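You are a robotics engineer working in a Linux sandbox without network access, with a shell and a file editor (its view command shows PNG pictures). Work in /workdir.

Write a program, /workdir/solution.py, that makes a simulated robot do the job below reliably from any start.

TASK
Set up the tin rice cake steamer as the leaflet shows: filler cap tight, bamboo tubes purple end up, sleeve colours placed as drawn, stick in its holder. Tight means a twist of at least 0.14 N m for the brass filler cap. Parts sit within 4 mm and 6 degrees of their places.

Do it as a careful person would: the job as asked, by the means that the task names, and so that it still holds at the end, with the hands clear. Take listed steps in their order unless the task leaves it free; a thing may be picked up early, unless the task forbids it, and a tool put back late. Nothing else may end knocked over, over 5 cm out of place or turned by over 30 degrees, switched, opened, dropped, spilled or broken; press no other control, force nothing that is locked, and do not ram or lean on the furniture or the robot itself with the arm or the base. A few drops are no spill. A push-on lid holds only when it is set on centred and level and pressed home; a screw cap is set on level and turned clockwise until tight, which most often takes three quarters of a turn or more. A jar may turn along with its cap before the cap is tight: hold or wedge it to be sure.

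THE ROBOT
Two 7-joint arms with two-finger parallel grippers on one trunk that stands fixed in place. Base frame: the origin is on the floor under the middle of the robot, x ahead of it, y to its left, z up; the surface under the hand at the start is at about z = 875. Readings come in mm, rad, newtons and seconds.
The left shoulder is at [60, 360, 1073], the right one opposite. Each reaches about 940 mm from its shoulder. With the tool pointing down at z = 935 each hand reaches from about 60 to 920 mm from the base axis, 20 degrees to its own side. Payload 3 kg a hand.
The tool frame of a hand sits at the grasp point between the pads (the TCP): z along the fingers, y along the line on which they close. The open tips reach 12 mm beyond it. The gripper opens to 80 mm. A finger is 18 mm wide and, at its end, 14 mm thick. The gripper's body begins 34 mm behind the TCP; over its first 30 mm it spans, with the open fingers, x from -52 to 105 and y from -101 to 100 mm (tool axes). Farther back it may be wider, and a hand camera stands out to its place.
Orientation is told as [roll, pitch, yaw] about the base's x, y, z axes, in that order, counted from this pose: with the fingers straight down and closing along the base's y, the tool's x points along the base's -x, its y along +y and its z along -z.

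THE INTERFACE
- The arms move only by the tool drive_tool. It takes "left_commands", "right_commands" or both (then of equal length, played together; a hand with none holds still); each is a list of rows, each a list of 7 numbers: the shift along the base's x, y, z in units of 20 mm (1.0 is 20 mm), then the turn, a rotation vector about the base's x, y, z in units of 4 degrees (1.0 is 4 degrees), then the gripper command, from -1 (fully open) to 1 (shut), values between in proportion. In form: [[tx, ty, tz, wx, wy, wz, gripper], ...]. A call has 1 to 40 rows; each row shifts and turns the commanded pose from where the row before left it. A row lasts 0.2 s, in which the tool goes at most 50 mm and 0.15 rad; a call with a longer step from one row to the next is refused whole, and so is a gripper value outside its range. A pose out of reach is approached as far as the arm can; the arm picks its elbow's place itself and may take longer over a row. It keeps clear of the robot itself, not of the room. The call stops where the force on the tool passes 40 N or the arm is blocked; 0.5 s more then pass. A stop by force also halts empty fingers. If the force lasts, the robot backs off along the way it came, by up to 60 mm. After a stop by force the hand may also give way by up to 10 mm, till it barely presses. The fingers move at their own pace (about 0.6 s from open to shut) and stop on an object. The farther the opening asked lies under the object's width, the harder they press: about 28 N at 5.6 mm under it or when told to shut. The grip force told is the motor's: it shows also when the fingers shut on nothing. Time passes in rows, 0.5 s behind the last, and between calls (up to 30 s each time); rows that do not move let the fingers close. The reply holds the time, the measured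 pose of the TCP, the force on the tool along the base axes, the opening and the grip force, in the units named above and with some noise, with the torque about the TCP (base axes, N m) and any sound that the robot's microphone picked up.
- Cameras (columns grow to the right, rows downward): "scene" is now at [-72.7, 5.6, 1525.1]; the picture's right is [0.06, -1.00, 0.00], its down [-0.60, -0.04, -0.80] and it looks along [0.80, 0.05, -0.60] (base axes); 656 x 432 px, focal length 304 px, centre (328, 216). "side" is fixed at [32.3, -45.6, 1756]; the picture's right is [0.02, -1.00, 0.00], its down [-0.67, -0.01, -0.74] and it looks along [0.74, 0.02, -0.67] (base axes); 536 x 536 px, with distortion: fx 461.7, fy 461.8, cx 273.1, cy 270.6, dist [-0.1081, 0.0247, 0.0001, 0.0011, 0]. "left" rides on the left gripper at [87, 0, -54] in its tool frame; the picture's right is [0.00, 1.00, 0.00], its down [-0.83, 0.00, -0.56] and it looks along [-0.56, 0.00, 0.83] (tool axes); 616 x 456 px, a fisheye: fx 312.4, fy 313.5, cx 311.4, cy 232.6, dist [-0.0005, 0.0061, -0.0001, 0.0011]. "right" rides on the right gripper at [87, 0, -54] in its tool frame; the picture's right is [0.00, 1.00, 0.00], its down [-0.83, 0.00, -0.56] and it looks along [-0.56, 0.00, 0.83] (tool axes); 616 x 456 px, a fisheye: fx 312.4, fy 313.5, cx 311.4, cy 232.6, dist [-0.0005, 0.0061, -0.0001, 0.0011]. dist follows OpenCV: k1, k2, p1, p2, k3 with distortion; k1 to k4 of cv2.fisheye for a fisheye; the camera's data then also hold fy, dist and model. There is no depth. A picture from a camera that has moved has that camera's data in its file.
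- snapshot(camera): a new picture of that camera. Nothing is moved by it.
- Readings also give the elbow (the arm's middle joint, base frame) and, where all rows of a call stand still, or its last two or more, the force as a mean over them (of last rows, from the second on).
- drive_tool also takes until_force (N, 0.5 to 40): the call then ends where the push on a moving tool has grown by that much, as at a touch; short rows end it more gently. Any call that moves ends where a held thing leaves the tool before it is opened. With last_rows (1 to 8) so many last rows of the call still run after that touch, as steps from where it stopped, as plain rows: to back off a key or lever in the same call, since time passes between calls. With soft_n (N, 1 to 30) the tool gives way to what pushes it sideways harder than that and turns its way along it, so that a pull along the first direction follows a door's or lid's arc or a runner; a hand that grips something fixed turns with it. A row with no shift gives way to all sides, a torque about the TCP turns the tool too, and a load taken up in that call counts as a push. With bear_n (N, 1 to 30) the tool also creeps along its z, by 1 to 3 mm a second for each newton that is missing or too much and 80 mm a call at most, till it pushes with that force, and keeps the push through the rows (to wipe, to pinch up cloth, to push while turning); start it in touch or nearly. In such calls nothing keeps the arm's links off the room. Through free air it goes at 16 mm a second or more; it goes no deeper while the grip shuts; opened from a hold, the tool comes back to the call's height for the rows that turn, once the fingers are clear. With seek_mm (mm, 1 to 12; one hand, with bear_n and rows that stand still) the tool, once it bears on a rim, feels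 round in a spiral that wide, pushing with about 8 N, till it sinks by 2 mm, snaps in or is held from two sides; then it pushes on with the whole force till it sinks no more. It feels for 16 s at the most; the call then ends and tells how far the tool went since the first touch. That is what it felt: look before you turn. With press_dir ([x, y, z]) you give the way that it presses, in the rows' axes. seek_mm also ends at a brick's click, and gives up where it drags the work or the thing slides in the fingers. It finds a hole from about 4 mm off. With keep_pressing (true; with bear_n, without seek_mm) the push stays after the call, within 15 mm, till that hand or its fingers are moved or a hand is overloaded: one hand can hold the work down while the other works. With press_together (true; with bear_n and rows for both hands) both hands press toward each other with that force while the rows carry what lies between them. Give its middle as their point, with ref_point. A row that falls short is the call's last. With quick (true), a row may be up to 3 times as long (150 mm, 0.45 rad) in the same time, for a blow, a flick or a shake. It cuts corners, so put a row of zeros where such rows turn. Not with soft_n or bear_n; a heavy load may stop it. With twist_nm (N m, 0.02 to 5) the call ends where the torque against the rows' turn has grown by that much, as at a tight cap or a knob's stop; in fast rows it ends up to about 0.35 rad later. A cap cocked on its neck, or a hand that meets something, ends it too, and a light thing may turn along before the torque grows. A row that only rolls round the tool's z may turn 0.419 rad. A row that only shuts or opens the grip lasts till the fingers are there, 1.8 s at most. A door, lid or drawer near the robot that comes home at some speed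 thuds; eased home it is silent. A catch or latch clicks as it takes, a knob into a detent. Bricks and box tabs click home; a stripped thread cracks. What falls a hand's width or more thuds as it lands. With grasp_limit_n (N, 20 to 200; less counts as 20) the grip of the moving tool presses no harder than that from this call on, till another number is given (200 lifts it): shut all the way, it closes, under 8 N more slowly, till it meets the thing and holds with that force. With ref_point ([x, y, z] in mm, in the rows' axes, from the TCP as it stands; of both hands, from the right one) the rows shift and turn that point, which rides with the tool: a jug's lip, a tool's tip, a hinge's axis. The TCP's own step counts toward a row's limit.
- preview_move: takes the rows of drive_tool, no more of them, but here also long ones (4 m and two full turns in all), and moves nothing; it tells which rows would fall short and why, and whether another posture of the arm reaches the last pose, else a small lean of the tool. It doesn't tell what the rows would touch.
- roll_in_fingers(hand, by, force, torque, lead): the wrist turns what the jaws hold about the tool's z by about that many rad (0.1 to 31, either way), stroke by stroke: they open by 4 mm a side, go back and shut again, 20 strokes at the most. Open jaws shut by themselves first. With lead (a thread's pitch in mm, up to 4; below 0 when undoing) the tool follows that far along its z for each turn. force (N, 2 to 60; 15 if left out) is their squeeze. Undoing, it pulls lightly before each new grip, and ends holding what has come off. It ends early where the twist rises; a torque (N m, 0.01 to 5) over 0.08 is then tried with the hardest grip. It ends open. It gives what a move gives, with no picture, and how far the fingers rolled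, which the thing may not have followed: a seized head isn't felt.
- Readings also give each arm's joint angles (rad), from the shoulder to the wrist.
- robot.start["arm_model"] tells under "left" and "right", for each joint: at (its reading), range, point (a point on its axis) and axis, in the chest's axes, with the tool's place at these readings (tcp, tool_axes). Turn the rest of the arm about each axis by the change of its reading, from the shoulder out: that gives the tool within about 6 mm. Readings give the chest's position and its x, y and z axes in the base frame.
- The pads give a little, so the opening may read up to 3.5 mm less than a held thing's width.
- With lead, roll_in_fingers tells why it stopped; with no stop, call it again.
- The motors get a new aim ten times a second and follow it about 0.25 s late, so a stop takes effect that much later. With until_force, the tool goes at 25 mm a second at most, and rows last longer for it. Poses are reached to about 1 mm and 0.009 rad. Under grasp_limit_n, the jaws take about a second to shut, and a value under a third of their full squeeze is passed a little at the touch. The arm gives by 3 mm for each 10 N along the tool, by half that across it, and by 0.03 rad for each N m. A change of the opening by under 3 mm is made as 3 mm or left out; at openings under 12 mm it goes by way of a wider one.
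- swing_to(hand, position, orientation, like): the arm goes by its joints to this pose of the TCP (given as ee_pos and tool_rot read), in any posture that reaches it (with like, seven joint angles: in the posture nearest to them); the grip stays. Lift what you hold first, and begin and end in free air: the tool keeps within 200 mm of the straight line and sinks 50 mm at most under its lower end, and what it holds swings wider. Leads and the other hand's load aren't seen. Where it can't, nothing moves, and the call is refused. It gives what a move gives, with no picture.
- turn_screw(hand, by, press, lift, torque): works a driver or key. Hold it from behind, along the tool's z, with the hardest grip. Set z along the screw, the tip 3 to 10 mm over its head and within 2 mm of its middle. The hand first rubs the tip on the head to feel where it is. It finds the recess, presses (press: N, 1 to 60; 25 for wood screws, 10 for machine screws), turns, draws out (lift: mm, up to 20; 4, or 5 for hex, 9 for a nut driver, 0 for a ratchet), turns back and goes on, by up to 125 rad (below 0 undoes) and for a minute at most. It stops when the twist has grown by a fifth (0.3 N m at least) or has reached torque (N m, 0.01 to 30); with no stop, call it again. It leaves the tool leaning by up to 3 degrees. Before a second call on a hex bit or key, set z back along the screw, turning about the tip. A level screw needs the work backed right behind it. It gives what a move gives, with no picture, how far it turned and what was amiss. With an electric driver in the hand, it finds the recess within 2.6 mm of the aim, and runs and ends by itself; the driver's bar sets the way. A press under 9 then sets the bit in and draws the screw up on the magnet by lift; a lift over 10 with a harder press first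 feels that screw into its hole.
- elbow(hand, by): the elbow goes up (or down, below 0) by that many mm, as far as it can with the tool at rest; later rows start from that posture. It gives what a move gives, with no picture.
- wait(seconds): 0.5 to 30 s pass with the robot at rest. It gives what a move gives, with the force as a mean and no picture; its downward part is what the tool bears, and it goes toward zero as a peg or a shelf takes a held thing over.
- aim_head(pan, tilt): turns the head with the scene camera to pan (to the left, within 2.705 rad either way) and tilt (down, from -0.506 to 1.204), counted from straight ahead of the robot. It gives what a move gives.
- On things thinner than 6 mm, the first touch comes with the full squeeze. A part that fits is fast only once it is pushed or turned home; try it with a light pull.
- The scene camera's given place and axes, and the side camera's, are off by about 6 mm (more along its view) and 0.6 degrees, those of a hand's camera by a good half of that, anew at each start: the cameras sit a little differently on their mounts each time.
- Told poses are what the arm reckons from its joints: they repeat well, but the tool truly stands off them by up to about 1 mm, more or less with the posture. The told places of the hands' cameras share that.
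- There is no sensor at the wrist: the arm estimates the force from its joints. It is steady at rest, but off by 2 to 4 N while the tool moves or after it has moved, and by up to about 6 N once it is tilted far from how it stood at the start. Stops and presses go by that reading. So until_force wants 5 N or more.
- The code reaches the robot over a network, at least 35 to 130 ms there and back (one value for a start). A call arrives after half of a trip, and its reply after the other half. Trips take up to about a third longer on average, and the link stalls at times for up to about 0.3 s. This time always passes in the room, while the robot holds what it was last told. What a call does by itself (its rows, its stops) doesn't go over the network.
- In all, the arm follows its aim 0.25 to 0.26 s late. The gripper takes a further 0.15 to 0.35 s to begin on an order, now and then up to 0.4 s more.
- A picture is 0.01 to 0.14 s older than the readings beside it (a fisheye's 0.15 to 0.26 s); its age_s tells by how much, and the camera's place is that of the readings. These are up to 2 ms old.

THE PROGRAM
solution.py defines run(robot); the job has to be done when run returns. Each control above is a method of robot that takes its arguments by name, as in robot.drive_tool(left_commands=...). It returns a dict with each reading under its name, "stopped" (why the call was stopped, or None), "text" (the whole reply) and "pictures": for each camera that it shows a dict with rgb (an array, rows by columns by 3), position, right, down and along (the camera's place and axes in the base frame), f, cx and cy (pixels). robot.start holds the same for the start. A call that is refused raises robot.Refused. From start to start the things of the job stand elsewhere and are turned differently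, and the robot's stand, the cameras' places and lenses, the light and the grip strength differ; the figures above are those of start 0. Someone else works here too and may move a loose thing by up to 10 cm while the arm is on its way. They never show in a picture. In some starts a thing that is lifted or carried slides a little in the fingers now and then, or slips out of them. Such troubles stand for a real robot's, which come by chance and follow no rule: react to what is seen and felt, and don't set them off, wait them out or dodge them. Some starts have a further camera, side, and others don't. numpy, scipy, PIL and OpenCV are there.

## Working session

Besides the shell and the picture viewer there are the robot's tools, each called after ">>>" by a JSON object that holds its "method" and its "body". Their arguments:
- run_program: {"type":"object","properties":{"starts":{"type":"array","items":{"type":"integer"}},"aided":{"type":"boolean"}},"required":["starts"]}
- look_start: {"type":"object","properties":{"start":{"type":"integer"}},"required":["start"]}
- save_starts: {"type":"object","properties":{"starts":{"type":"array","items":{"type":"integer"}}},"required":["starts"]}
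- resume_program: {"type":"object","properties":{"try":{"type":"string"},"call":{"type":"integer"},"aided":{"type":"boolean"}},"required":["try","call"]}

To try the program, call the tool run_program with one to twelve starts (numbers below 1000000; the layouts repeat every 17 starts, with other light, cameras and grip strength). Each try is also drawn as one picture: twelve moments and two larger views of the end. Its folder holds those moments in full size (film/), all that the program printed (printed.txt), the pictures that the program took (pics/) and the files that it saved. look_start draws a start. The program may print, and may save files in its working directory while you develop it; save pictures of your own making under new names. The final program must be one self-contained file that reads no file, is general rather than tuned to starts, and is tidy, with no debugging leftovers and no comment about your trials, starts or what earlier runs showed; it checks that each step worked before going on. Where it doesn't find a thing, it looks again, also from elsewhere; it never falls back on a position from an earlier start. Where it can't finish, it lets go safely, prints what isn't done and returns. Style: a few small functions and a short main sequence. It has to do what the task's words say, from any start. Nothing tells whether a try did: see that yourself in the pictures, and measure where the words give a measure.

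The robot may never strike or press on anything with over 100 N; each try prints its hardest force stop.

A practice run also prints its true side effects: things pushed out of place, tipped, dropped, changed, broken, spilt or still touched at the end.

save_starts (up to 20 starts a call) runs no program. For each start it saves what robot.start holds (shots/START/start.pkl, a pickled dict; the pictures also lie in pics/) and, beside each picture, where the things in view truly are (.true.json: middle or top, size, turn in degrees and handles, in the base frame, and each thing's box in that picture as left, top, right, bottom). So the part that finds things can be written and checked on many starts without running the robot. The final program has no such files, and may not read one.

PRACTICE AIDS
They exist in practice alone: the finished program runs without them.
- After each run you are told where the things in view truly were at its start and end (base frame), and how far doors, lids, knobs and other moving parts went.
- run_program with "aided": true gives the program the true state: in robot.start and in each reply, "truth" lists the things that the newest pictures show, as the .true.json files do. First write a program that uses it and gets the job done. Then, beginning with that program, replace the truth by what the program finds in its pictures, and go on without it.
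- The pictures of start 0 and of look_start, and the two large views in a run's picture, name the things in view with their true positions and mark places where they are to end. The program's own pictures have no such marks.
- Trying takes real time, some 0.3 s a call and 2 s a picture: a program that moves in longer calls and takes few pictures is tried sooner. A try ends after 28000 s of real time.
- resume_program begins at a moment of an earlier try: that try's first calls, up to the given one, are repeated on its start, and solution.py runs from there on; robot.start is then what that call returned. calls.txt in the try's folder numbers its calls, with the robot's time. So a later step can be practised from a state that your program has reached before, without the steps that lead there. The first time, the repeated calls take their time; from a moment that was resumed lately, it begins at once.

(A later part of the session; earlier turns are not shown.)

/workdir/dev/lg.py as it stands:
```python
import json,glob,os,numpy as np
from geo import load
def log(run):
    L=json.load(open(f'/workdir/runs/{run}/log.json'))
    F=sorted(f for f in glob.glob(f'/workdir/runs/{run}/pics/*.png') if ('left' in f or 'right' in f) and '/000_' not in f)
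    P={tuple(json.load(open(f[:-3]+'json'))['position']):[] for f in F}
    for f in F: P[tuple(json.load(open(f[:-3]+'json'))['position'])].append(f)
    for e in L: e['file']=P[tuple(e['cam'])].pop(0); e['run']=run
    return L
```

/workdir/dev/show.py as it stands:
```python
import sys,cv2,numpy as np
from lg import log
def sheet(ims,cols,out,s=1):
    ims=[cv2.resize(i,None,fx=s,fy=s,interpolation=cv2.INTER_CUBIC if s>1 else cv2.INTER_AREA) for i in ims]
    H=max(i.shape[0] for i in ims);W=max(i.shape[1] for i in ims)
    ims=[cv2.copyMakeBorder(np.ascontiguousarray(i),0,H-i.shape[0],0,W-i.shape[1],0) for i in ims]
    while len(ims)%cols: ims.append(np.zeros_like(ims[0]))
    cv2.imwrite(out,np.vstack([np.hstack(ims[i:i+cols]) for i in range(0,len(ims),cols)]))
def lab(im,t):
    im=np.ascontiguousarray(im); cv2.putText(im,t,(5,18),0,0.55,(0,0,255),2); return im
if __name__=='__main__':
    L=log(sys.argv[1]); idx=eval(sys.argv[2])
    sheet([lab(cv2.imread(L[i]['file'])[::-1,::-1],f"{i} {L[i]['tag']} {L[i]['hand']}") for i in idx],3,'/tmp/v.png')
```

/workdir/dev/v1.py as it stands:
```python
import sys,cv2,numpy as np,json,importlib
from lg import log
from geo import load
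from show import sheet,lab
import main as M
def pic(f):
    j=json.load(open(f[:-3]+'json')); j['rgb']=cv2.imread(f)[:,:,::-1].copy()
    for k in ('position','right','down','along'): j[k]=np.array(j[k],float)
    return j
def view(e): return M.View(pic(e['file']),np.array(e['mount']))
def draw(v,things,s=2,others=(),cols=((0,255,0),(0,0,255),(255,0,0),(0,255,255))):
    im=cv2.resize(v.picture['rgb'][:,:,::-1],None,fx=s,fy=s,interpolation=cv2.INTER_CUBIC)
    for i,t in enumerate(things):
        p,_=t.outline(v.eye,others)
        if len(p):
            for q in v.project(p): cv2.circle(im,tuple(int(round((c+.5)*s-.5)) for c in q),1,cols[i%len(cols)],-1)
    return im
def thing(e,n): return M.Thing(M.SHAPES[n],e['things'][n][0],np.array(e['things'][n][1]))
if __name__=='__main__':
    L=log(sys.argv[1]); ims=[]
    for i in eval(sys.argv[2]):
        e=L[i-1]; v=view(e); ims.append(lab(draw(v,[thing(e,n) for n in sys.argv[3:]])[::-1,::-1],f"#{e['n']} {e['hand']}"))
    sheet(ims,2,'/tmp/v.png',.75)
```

```bash
cd /workdir; awk "/STEP put in the yellow/{f=1} f" runs/026_start3/out.txt | grep -v "by refresh" | cut -c1-220 | tail -n +13 | head -40; sed -n 1,400p runs/026_start3/out.txt | grep -n "POSTURE" | head -3
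```

```text
   CHOOSE left [ 759.5 -163.6  945. ] [-36.8  30. ] room 13.8 stretch 697
   SEE sleeve #64 left r14 0.71 by pick [ 757.7 -165.1  881. ] d[-1.7 -1.4 -0. ] tilt 0.3 ERR [-0.1 -1.2  0. ] tt 0 0.0s
   LOAD sleeve #65 left 0.64 tcp in thing [ 0.4  0.4 64.4] tilt 0.6 w 40.0 ERR [-0.8 -0.5  0.6] tt 0
   CHOOSE left [ 758.8  236.7 1108.2] [-70.   30.4] room 15.6 stretch 648
   SHORT left travel [ 756.7 -164.3 1135. ] to [ 758.  -165.3 1180. ] [-36.8  30.2] F [-0.6  1.  -0.7] w 40.0  [0.506, 1.066, 0.499, 0.468, -0.478, 1.131, 0.091]
put in the yellow sleeve: the left arm did not get through
   STOP left put_down [ 758.3 -164.2  945. ] to [ 758.6 -164.5  927.4] [-36.8  30.3] F [-0.6  0.   0.4] w 40.0 stopped in row 14 (left hand): the force on t 
   CHOOSE left [ 759.7 -164.   945. ] [-36.8  30. ] room 13.9 stretch 698
   SEE sleeve #67 left r14 0.72 by pick [ 758.1 -165.5  880.9] d[-1.7 -1.4 -0.1] tilt 0.4 ERR [ 0.3 -0.5 -0.1] tt 0 0.0s
   LOAD sleeve #68 left 0.65 tcp in thing [ 0.5  0.3 63.9] tilt 0.7 w 40.0 ERR [-0.4 -0.7  0. ] tt 0
   CHOOSE left [ 758.8  236.6 1107.7] [-70.   30.4] room 15.4 stretch 648
   SHORT left travel [ 758.2 -164.4 1127.4] to [ 758.4 -165.6 1179.9] [-36.8  30. ] F [-1.3  0.6 -0.6] w 40.0  [0.527, 1.073, 0.431, 0.457, -0.415, 1.124, 0.079]
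put in the yellow sleeve: the left arm did not get through
   STOP left put_down [ 758.9 -166.1  944.5] to [ 759.  -165.   926.9] [-36.8  30.4] F [-0.5  0.   0.6] w 40.0 stopped in row 13 (left hand): the force on t 
   CHOOSE left [ 759.6 -165.   945. ] [-36.9  30. ] room 13.9 stretch 698
   SEE sleeve #70 left r14 0.70 by pick [ 758.1 -166.7  881. ] d[-1.5 -1.8 -0. ] tilt 0.3 ERR [ 0.3 -0.7 -0. ] tt 0 0.0s
   LOAD sleeve #71 left 0.68 tcp in thing [ 1.2  1.1 64. ] tilt 0.6 w 39.7 ERR [-0.4 -1.  -0.1] tt 0
   CHOOSE left [ 759.8  236.1 1107.8] [-70.   30.2] room 14.8 stretch 649
   SHORT left travel [ 755.4 -166.4 1130.8] to [ 758.4 -166.7 1180. ] [-36.9  30.2] F [-1.5  1.  -0.1] w 39.7  [0.574, 1.107, 0.328, 0.374, -0.316, 1.154, 0.054]
put in the yellow sleeve: the left arm did not get through
   STOP left put_down [ 760.2 -165.5  972.5] to [ 760.1 -166.1  927. ] [-37.1  30.2] F [-0.5  1.   1.5] w 39.7 stopped in row 4 (left hand): the force on th 
   SEE sleeve #73 right r300 0.18 LOW by search [660.2 -25.1 881. ] d tilt 0.2 ERR [-71.9 100.9  14. ] tt 90 1.8s
   SEE sleeve #75 right r300 0.22 LOW by search [664.7 -54.2 881.2] d tilt 0.1 ERR [-67.3  71.9  14.2] tt 90 1.8s
   SHORT right travel [ 676.6  -76.1 1209.3] to [ 676.7  -76.7 1207.7] [-29.9   0.1] F [-0.8 -1.1  1.2] w 79.9  [0.225, 0.454, 0.304, 1.105, -0.134, 1.602, 1.018]
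   SEE sleeve #77 right r300 0.26 LOW by search [ 724.9 -114.2  880. ] d tilt 0.1 ERR [-7.1 11.7 13. ] tt 90 1.7s
   SEE sleeve #79 right r300 0.17 LOW by search [ 722.2 -149.3  880.9] d tilt 0.1 ERR [ -9.8 -23.4  13.9] tt 90 1.7s
put in the yellow sleeve: the right hand cannot look there
   SEE sleeve #83 right r300 0.20 LOW by search [660.2 -31.  880.8] d tilt 0.2 ERR [-71.9  95.   13.8] tt 90 1.7s
   SEE sleeve #85 right r300 0.22 LOW by search [664.8 -52.3 880.8] d tilt 0.0 ERR [-67.2  73.7  13.8] tt 90 1.6s
   SEE sleeve #87 right r300 0.27 LOW by search [ 725.1 -113.9  880.2] d tilt 0.1 ERR [-6.9 12.1 13.2] tt 90 1.7s
   SEE sleeve #89 right r300 0.18 LOW by search [668.6 -60.4 881.4] d tilt 0.2 ERR [-63.6  65.6  14.4] tt 90 1.8s
put in the yellow sleeve: the right hand cannot look there
   SEE sleeve #93 right r300 0.18 LOW by search [661.  -25.6 881.2] d tilt 0.1 ERR [-71.  100.4  14.2] tt 90 1.8s
   SHORT right travel [ 676.6 -257.  1207.5] to [ 676.7 -255.4 1207.7] [29.9 -0.2] F [ 0.1 -1.2 -1.9] w 79.9  [-0.04, 0.222, 0.241, 1.436, -0.054, 1.492, -0.323]
   SEE sleeve #95 right r300 0.23 LOW by search [664.8 -52.1 880.8] d tilt 0.1 ERR [-67.1  73.9  13.8] tt 90 1.8s
   SEE sleeve #97 right r300 0.29 LOW by search [ 721.3 -107.9  880.1] d tilt 0.1 ERR [-10.7  18.1  13.1] tt 90 1.6s
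   SEE sleeve #99 right r300 0.17 LOW by search [668.4 -55.2 881.1] d tilt 0.2 ERR [-63.7  70.9  14.1] tt 90 1.8s
put in the yellow sleeve: the right hand cannot look there
Not done: put in the yellow sleeve, and all that follows it.
```

View /workdir/runs/026_start3/film.png

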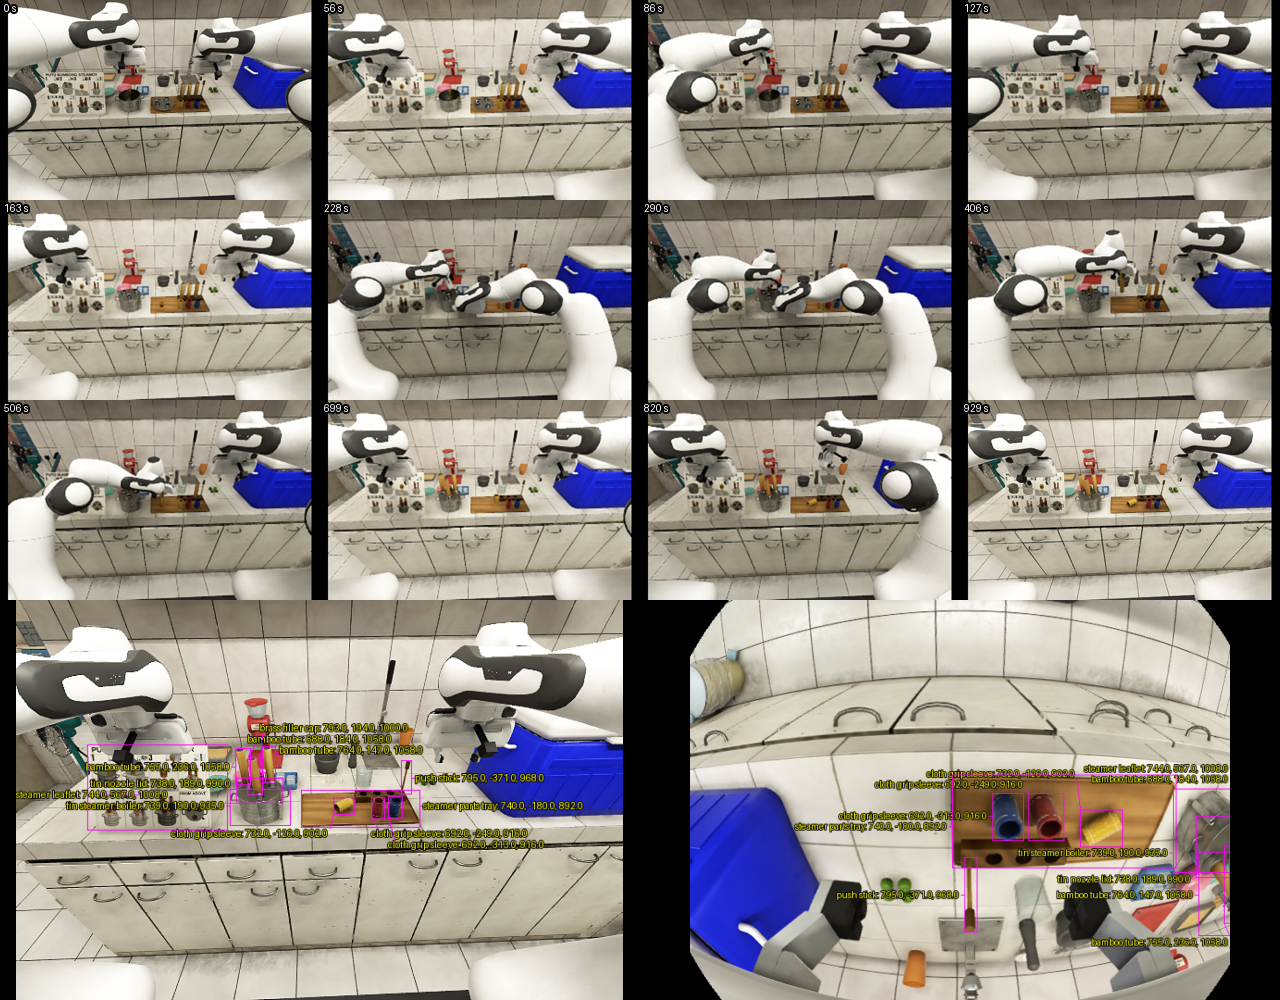

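```bash
cd /workdir
dev/py - <<'E'
from v1 import *
ims=[]
L=log('026_start4'); e=L[42]; ims.append(lab(draw(view(e),[thing(e,'lid')],1)[::-1,::-1],'4 #43'))
L=log('026_start6')
for i in (24,27,28): e=L[i-1]; ims.append(lab(draw(view(e),[],1)[::-1,::-1],f'6 #{i}'))
L=log('026_start13')
for i in (84,98): e=L[i-1]; ims.append(lab(draw(view(e),[thing(e,'stick')],1)[::-1,::-1],f'13 #{i}'))
sheet(ims,3,'/tmp/v.png',1)
E
awk "/slipped/{f=1} f" runs/026_start6/out.txt | grep "cap" | cut -c1-170 | head -8; cat shots/0/pics/000_right.true.json | head -c 900
```

```text
put on the cap: it slipped out of the fingers
   SEE cap #24 right r14 0.30 LOW by refresh [ 615.1 -295.1  881. ] d[-15.1  13.1  -0. ] tilt 0.0 ERR [-0.9  1.9 -0. ] tt 91 0.0s
   SEE cap #25 right r300 0.37 LOW by search [ 613.  -301.1  880.9] d tilt 0.1 ERR [-3.  -4.1 -0.1] tt 91 1.0s
   SEE cap #27 right r300 0.49 by search [ 613.  -302.8  881.1] d tilt 0.0 ERR [-3.  -5.8  0.1] tt 91 0.9s
   SEE cap #29 right r14 0.33 LOW by pick [ 612.7 -304.8  881.3] d[-0.3 -2.1  0.2] tilt 0.0 ERR [-3.3 -7.9  0.3] tt 91 0.0s
put on the cap: it is no longer there
   SEE cap #30 right r14 0.45 by refresh [ 620.9 -287.4  881. ] d[ 7.9 15.4 -0. ] tilt 0.0 ERR [ 4.9  9.6 -0. ] tt 91 0.0s
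   SEE cap #31 right r14 0.38 LOW by pick [ 613.4 -301.6  880.6] d[ -7.5 -14.2  -0.4] tilt 0.0 ERR [-2.6 -4.6 -0.4] tt 91 0.0s
{"time_s": 0.0, "things": [{"name": "tin steamer boiler", "centre": [735.0, 253.0, 935.0], "size": [224.0, 162.0, 120.0], "yaw": -95.0, "tilt": 0, "foot_top_z": [875.0, 995.0], "box": [581, 183, 665, 293]}, {"name": "tin nozzle lid", "centre": [743.0, -6.0, 898.0], "size": [166.0, 166.0, 34.0], "yaw": -53.0, "tilt": 0, "foot_top_z": [881.0, 915.0], "box": [486, 181, 566, 271]}, {"name": "bamboo tube", "centre": [803.0, -155.0, 956.0], "size": [30.0, 30.0, 150.0], "yaw": -88.0, "tilt": 0, "foot_top_z": [881.0, 1031.0], "box": [435, 260, 491, 335]}, {"name": "cloth grip sleeve", "centre": [701.0, -194.0, 916.0], "size": [41.0, 41.0, 70.0], "yaw": -88.0, "tilt": 0, "foot_top_z": [881.0, 951.0], "box": [420, 189, 466, 242]}, {"name": "bamboo tube", "centre": [805.0, -211.0, 956.0], "size": [30.0, 30.0, 150.0], "yaw": -88.0, "tilt": 0, "foot_top_z": [881.0, 1031.0], "box": [402, 261, 453, 343
```

View /tmp/v.png

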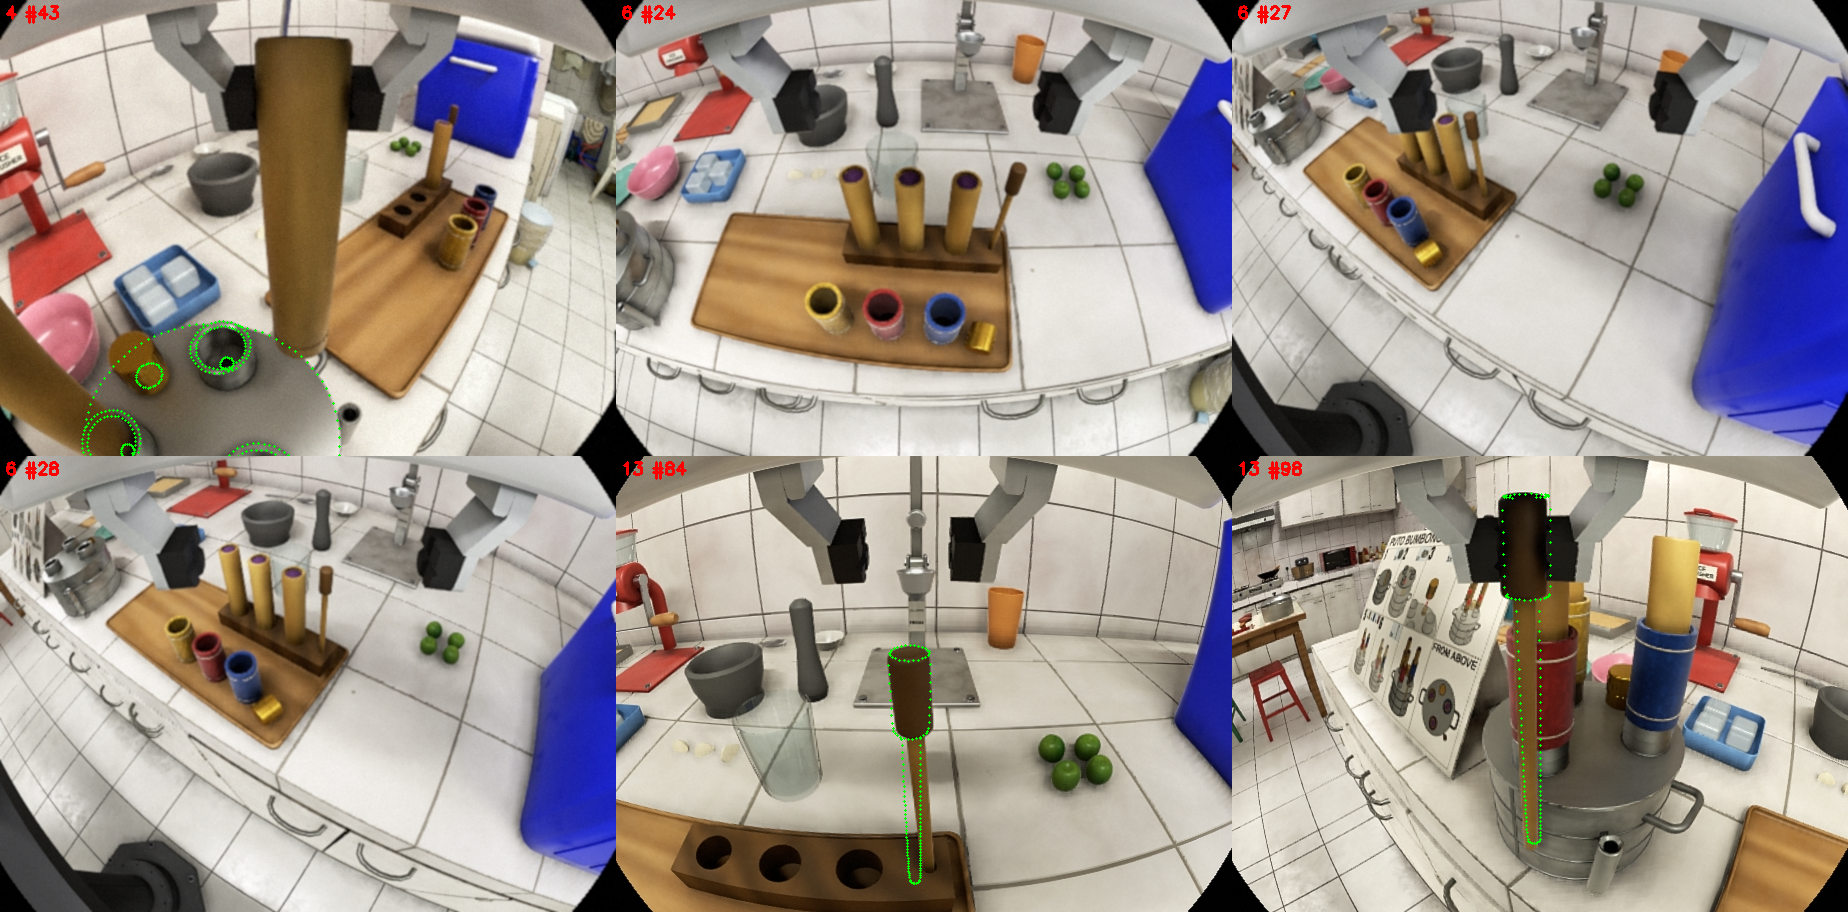

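```bash
cd /workdir; sed -n 1,270p dev/main.py
```

```text
"""Set up the rice cake steamer as its leaflet shows: lid, filler cap, tubes, sleeves, stick.

Parts are found by matching models made of circles and cylinders to the hand cameras' pictures.
The right hand passes parts to the left one by way of the spot that the lid leaves free on the tray.
Lengths are in mm and angles in degrees. A hand's attitude is its (heading, forward lean).
"""
from dataclasses import dataclass, replace
from itertools import product

import cv2
import numpy as np
from numpy.linalg import norm
from scipy.spatial.transform import Rotation

UP, FLAT = np.array([0., 0., 1.]), np.array([1., 1., 0.])
COUNTER, TRAY = 875, 881
TRIES = 8


class Mishap(Exception):
    """Something did not go as planned; the step may be tried again."""


def polar(radius, angle):
    angle = np.radians(angle)
    return radius * np.stack([np.cos(angle), np.sin(angle), 0 * angle], -1)


def turned(vector):
    return Rotation.from_rotvec(np.asarray(vector, float), degrees=True).as_matrix()


def turn_between(old, new):
    return Rotation.from_matrix(new @ old.T).as_rotvec(degrees=True)


def bearing(vector):
    return np.degrees(np.arctan2(vector[1], vector[0]))


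def wrapped(angle):
    return (angle + 180) % 360 - 180


def unit(vectors):
    return vectors / (norm(vectors, axis=-1, keepdims=True) + 1e-12)


def grid(radius, step):
    line = np.arange(-(radius // step), radius // step + 1) * step
    return np.array([(x, y, 0.) for x in line for y in line])


def box(*sides, step):
    lines = [np.linspace(low, high, int((high - low) / step) + 2) for low, high in sides]
    return np.array(list(product(*lines)))


# ---------------------------------------------------------------- the parts

@dataclass(eq=False)
class Shape:
    """A part in its own frame: the origin is the middle of its foot, z points up along it."""
    solids: list = ()       # cylinders: x, y, radius, bottom, top, radius of the bore
    rings: list = ()        # circles that show as edges: x, y, radius, z
    paint: list = ()        # circles that show in a colour: x, y, radius, z, colour
    bulk: list = ()         # more cylinders, only to keep clear of
    matt: bool = True       # whether the sides of the cylinders show as edges
    keyed: bool = False     # whether its heading matters
    least: float = .42      # the likeness from which it counts as seen
    grip: tuple = ()        # height of the grip, width there, leans of the hand


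SOCKETS = [polar(50, angle)[:2] for angle in (65, -65, 180)]
PIPE_AT, HOLDER_AT = polar(55, 0)[:2], polar(96.5, -130)[:2]
SCALE = .415                # of the leaflet's view from above

BOILER = Shape([(0, 0, 79.5, 0, 105, 77.5), (*PIPE_AT, 8.7, 20, 118, 0), (*HOLDER_AT, 8.2, 25, 83, 0)],
               [(0, 0, 76.7, 105.8), (0, 0, 79.9, 105), (*PIPE_AT, 5.5, 120), (*HOLDER_AT, 5.7, 84)],
               [(0, 0, 76, 85, 'tin'), (*PIPE_AT, 3, 105, 'warm')],
               [(0, y, 30, 0, 93, 0) for y in (-90, 90)], keyed=True)
PIPE = Shape([(0, 0, 8.7, -11, -3, 0)], [(0, 0, 5.5, 0)], [(0, 0, 7, -2, 'warm')])
HOLDER = Shape([(0, 0, 8.2, -59, -1, 0)], [(0, 0, 5.7, 0)], [(0, 0, 2, 0, 'dark')], matt=False)
LID = Shape([(0, 0, 82.6, 8.5, 10, 0)] + [(*at, 19, 10, 34, 18) for at in SOCKETS],
            [(0, 0, 82.6, 10.1), (*PIPE_AT, 9.9, 10.3)]
            + [(*at, *ring) for at in SOCKETS for ring in ((15.9, 32.3), (19.2, 33.3), (4.7, 10.6))],
            [(0, 0, 74, 10, 'tin')], [(0, 0, 77, 0, 10, 0)], matt=False, keyed=True, grip=(26, 39, (10, 20)))
CAP = Shape([(0, 0, 15.9, 1, 31, 0)], [(0, 0, 15.5, 31.8), (0, 0, 15.7, .8)], [(0, 0, 9, 20, 'brass')],
            grip=(27, 31, (12, 0, 24, 36)))
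TUBE = Shape([(0, 0, 15, 2, 148, 11)], [(0, 0, 13.7, 150.1), (0, 0, 11, 150.2), (0, 0, 14.8, 1)],
             [(0, 0, 5, 145, 'purple'), (0, 0, 12.5, 148, 'warm'), (0, 0, 8, 60, 'warm')], grip=(132, 30, (20, 30)))
SLEEVES = {colour: Shape([(0, 0, 20.5, 1, 70, 18.5)],
                         [(0, 0, 20.4, 69.8), (0, 0, 15.7, 68.5), (0, 0, 20.5, 61), (0, 0, 20.8, 9.7), (0, 0, 20.4, .8)],
                         [(0, 0, 18.8, 68, colour)], grip=(64, 40, (20, 30))) for colour in ('red', 'blue', 'yellow')}
STICK = Shape([(0, 0, 4, 2, 139, 0), (0, 0, 7.8, 142, 174, 0)], [(0, 0, 7.2, 174.9), (0, 0, 7.4, 141), (0, 0, 3.6, .5)],
              [(0, 0, 3, 146, 'brown'), (0, 0, 3, 172, 'warm'), (0, 0, 1, 110, 'warm')], least=.3, grip=(159, 15, (28, 38)))
LEAFLET = Shape([], [(0, 0, 34.5, 0), (*SCALE * PIPE_AT, 6.7, 0)] + [(*SCALE * at, 8.7, 0) for at in SOCKETS],
                [(*SCALE * PIPE_AT, 3, 0, 'warm')] + [(*SCALE * at, 1.5, 0, 'purple') for at in SOCKETS],
                [(x, y, 35, -120, 0, 0) for x in range(-40, 215, 35) for y in range(-30, 200, 55)], least=.3)
TUBES = ['left tube', 'right tube', 'front tube']
SHAPES = {'boiler': BOILER, 'leaflet': LEAFLET, 'pipe': PIPE, 'holder': HOLDER, 'lid': LID, **dict.fromkeys(TUBES, TUBE),
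          **{colour + ' sleeve': shape for colour, shape in SLEEVES.items()}, 'cap': CAP, 'stick': STICK}
PARTS = [name for name, shape in SHAPES.items() if shape.grip]

# The least and the most hue, saturation and brightness; white has the brightness 1.
COLOURS = {'tin': ((-30, 0, 0), (330, .3, 9)), 'dark': ((-30, 0, 0), (330, 1, .35)), 'warm': ((20, .35, 0), (50, 1, 9)),
           'brass': ((32, .62, .12), (50, 1, 9)), 'brown': ((18, .4, 0), (40, 1, .4)),
           'purple': ((255, .22, 0), (330, 1, 9)), 'yellow': ((33, .4, 0), (55, 1, 9)),
           'red': ((-25, .25, 0), (15, 1, 9)), 'blue': ((200, .2, 0), (250, 1, 9))}

# How freely a fit may shift a thing along x, y and z and turn it about them.
LEVEL, LOOSE, HELD = (5, 5, .3, 0, 0, 3), (5, 5, 2, .7, .7, 3), (3, 3, 3, .7, .7, 2)


class Thing:
    """A shape at a place."""

    def __init__(self, shape, at, axes=np.eye(3)):
        self.shape, self.at, self.axes = shape, np.array(at, float), axes

    @property
    def heading(self):
        return bearing(self.axes[:, 0])

    @property
    def tilt(self):
        return np.degrees(np.arccos(np.clip(self.axes[2, 2], -1, 1)))

    def standing(self, height):
        return Thing(self.shape, self.at * FLAT + height * UP, turned(UP * self.heading))

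    def point(self, local):
        return self.at + np.asarray(local, float) @ self.axes.T

    def local(self, points):
        return (points - self.at) @ self.axes

    def distance(self, points):
        x, y, radius, bottom, top, _ = np.array([*self.shape.solids, *self.shape.bulk]).T
        u, v, w = self.local(points).T[..., None]
        return np.maximum(np.hypot(u - x, v - y) - radius, np.maximum(w - top, bottom - w)).min()

    def hides(self, points, eye):
        """Tell for each point whether this thing is in its way to the eye."""
        points = self.local(points)
        rays, hidden = unit(self.local(eye) - points) + 1e-9, np.zeros(len(points), bool)
        for x, y, radius, bottom, top, bore in self.shape.solids:
            off, flat = points[:, :2] - (x, y), (rays[:, :2] ** 2).sum(1)
            nearest = -(off * rays[:, :2]).sum(1) / flat
            miss = (off ** 2).sum(1) - flat * nearest ** 2
            half = np.sqrt(np.maximum((radius - .4) ** 2 - miss, 0) / flat)
            ends = np.sort((np.array([[bottom + .3], [top - .3]]) - points[:, 2]) / rays[:, 2], 0)
            enters, leaves = np.maximum(nearest - half, ends[0]).clip(0), np.minimum(nearest + half, ends[1])
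            hidden |= (enters < leaves) & (miss + flat * np.maximum(nearest - enters, leaves - nearest) ** 2 > bore ** 2)
        return hidden

    def outline(self, eye, others=(), gap=2.5):
        """Give points on the edges that the eye can see, and the way that the edge runs at each."""
        points, ways = [], []
        for x, y, radius, z in self.shape.rings:
            angles = np.linspace(0, 360, int(25 * radius ** .5 / gap), endpoint=False)
            points.append((x, y, z) + polar(radius, angles))
            ways.append(polar(1, angles + 90))
        for (x, y, radius, bottom, top, _), side in product(self.shape.solids if self.shape.matt else (), (-1, 1)):
            sight = self.local(eye)[:2] - (x, y)
            if norm(sight) > radius:
                heights = np.arange(bottom + 2, top - 1, 1.5 * gap)[:, None]
                angle = bearing(sight) + side * np.degrees(np.arccos(radius / norm(sight)))
                points.append((x, y, 0) + polar(radius, angle) + heights * UP)
                ways.append(0 * heights + UP)
        points, ways = self.point(np.vstack(points)), np.vstack(ways) @ self.axes.T
        seen = ~np.any([thing.hides(points, eye) for thing in (self, *others)], 0)
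        return points[seen], ways[seen]


# ---------------------------------------------------------------- seeing

def sample(image, pixels):
    return cv2.remap(image, pixels.astype(np.float32), None, cv2.INTER_LINEAR)


class View:
    """A hand camera's picture. mount is the shift and turn by which the camera sits off its told place."""

    def __init__(self, picture, mount):
        self.picture, self.mount = picture, mount
        self.told = Rotation.from_matrix([picture[axis] for axis in ('right', 'down', 'along')]).as_matrix()
        rgb = picture['rgb'].astype(np.float32)
        white = rgb[rgb.min(2) >= np.percentile(rgb.min(2), 70)].mean(0)
        self.rgb = cv2.GaussianBlur(rgb / white, (0, 0), .7)
        across, down = (cv2.Sobel(self.rgb, -1, *order, scale=1 / 8) for order in ((1, 0), (0, 1)))
        grain = np.dstack([(across ** 2 - down ** 2).sum(2), 2 * (across * down).sum(2)])
        self.grain = cv2.GaussianBlur(grain / ((across ** 2 + down ** 2).sum(2, keepdims=True) + .02 ** 2), (0, 0), 1)
        hsv = cv2.cvtColor(self.rgb, cv2.COLOR_RGB2HSV)
        hsv[..., 0] = (hsv[..., 0] + 30) % 360 - 30
        self.masks = {colour: cv2.inRange(hsv, *bounds) for colour, bounds in COLOURS.items()}

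    @property
    def eye(self):
        return self.picture['position'] + self.mount[:3] @ self.told

    def project(self, points):
        lens, ahead = self.picture, (points - self.eye) @ (self.told.T @ turned(self.mount[3:]))
        aside = np.hypot(ahead[..., 0], ahead[..., 1]) + 1e-9
        angle = np.arctan2(aside, ahead[..., 2])
        scale = angle * np.polyval([*lens['dist'][::-1], 1], angle ** 2) / aside
        return ahead[..., :2] * scale[..., None] * (lens['f'], lens['fy']) + (lens['cx'], lens['cy'])

    def shows(self, pixels):
        return ((pixels > 4) & (pixels < np.array(self.rgb.shape[1::-1]) - 5)).all(-1)

    def normals(self, points, ways):
        return unit(self.project(points + .1 * ways) - self.project(points))[:, ::-1] * (1, -1)

    def edges(self, pixels, normals, reach):
        """Tell how far along each normal the best edge lies, and how plain it is."""
        steps = np.arange(-reach - .5, reach + .6, .5)
        line = sample(self.rgb, pixels[:, None] + steps[:, None] * normals[:, None])
        slope, steps = norm(line[:, 2:] - line[:, :-2], axis=2), steps[2:-2]
        before, here, after = slope[:, :-2], slope[:, 1:-1], slope[:, 2:]
        peaks = (here > before) * (here >= after) * np.sqrt(here) * np.exp(-(steps / reach) ** 2)
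        best = np.arange(len(pixels)), peaks.argmax(1)
        shift = steps[best[1]] + .25 * (before - after)[best] / np.minimum((before - 2 * here + after)[best], -1e-9)
        found = (peaks[best] > 0) & self.shows(pixels)
        return found * shift, found * here[best] ** 2 / (here[best] ** 2 + .04 ** 2)

    def misfit(self, thing, others, reach):
        """Give for each point of the outline: how it follows the thing and the mount, its miss, its weight."""
        points, ways = thing.outline(self.eye, others)
        if not len(points):
            return np.zeros((0, 14))
        pixels, normals = self.project(points), self.normals(points, ways)
        slope = np.stack([((self.project(points + step) - pixels) * normals).sum(1) * 10 for step in .1 * np.eye(3)], 1)
        return np.column_stack([slope, np.radians(np.cross(points - thing.at, slope)), -slope @ self.told.T,
                                -np.radians(np.cross(points - self.eye, slope)) @ self.told.T,
                                *self.edges(pixels, normals, reach)])

    def likeness(self, thing, others=(), shifts=np.zeros((1, 3))):
        """Rate, up to 1, how well edges and colours agree with the thing at each of the shifts."""
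        points, ways = thing.outline(self.eye, others, gap=4)
        if not len(points):
            return np.zeros(len(shifts))
        x, y = self.normals(points, ways).T
        score = (sample(self.grain, self.project(points + shifts[:, None])) * np.c_[x * x - y * y, 2 * x * y]).sum((1, 2))
        score /= max(len(points), .4 * len(thing.outline(self.eye, gap=4)[0]) if others else 0)
        for x, y, radius, z, colour in thing.shape.paint:
            if colour != 'purple' or unit(thing.local(self.eye) - (x, y, z))[2] > .3:
                points = thing.point((x, y, z) + polar(radius, np.arange(0, 360, 30))) + shifts[:, None]
                score *= np.minimum(1, .2 + sample(self.masks[colour], self.project(points)).mean(1) / 200)
        return score


def fit(views, thing, give, others=(), reaches=(6, 4, 3, 2.5, 2.5), mount_give=(0,) * 6):
    """Move the thing, and with mount_give the camera too, till its outline lies on the pictures' edges."""
    give, total = np.r_[give, mount_give], np.zeros(12)
    for reach in reaches:
        table = np.vstack([view.misfit(thing, others, reach) for view in views])
        rows, misses, step = table[:, :12] * give, table[:, 12], np.zeros(12)
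        for scale in np.linspace(1, .25, 6) * reach:
            weighted = rows.T * table[:, 13] / (2 + 2 * ((misses - rows @ step) / scale) ** 2) ** 2
            step = np.linalg.solve(weighted @ rows + np.eye(12), weighted @ misses - total)
        total += step
        step *= give
        thing.at, thing.axes = thing.at + step[:3], turned(step[3:6]) @ thing.axes
        views[0].mount += step[6:]


def detect(views, shape, around, radius, turns, give, others=(), doubt=1):
    """Find a shape within a radius of a point, turned in one of the given ways, or give None."""
    shifts, guesses, found = grid(min(radius, 25), 2), [], []
```

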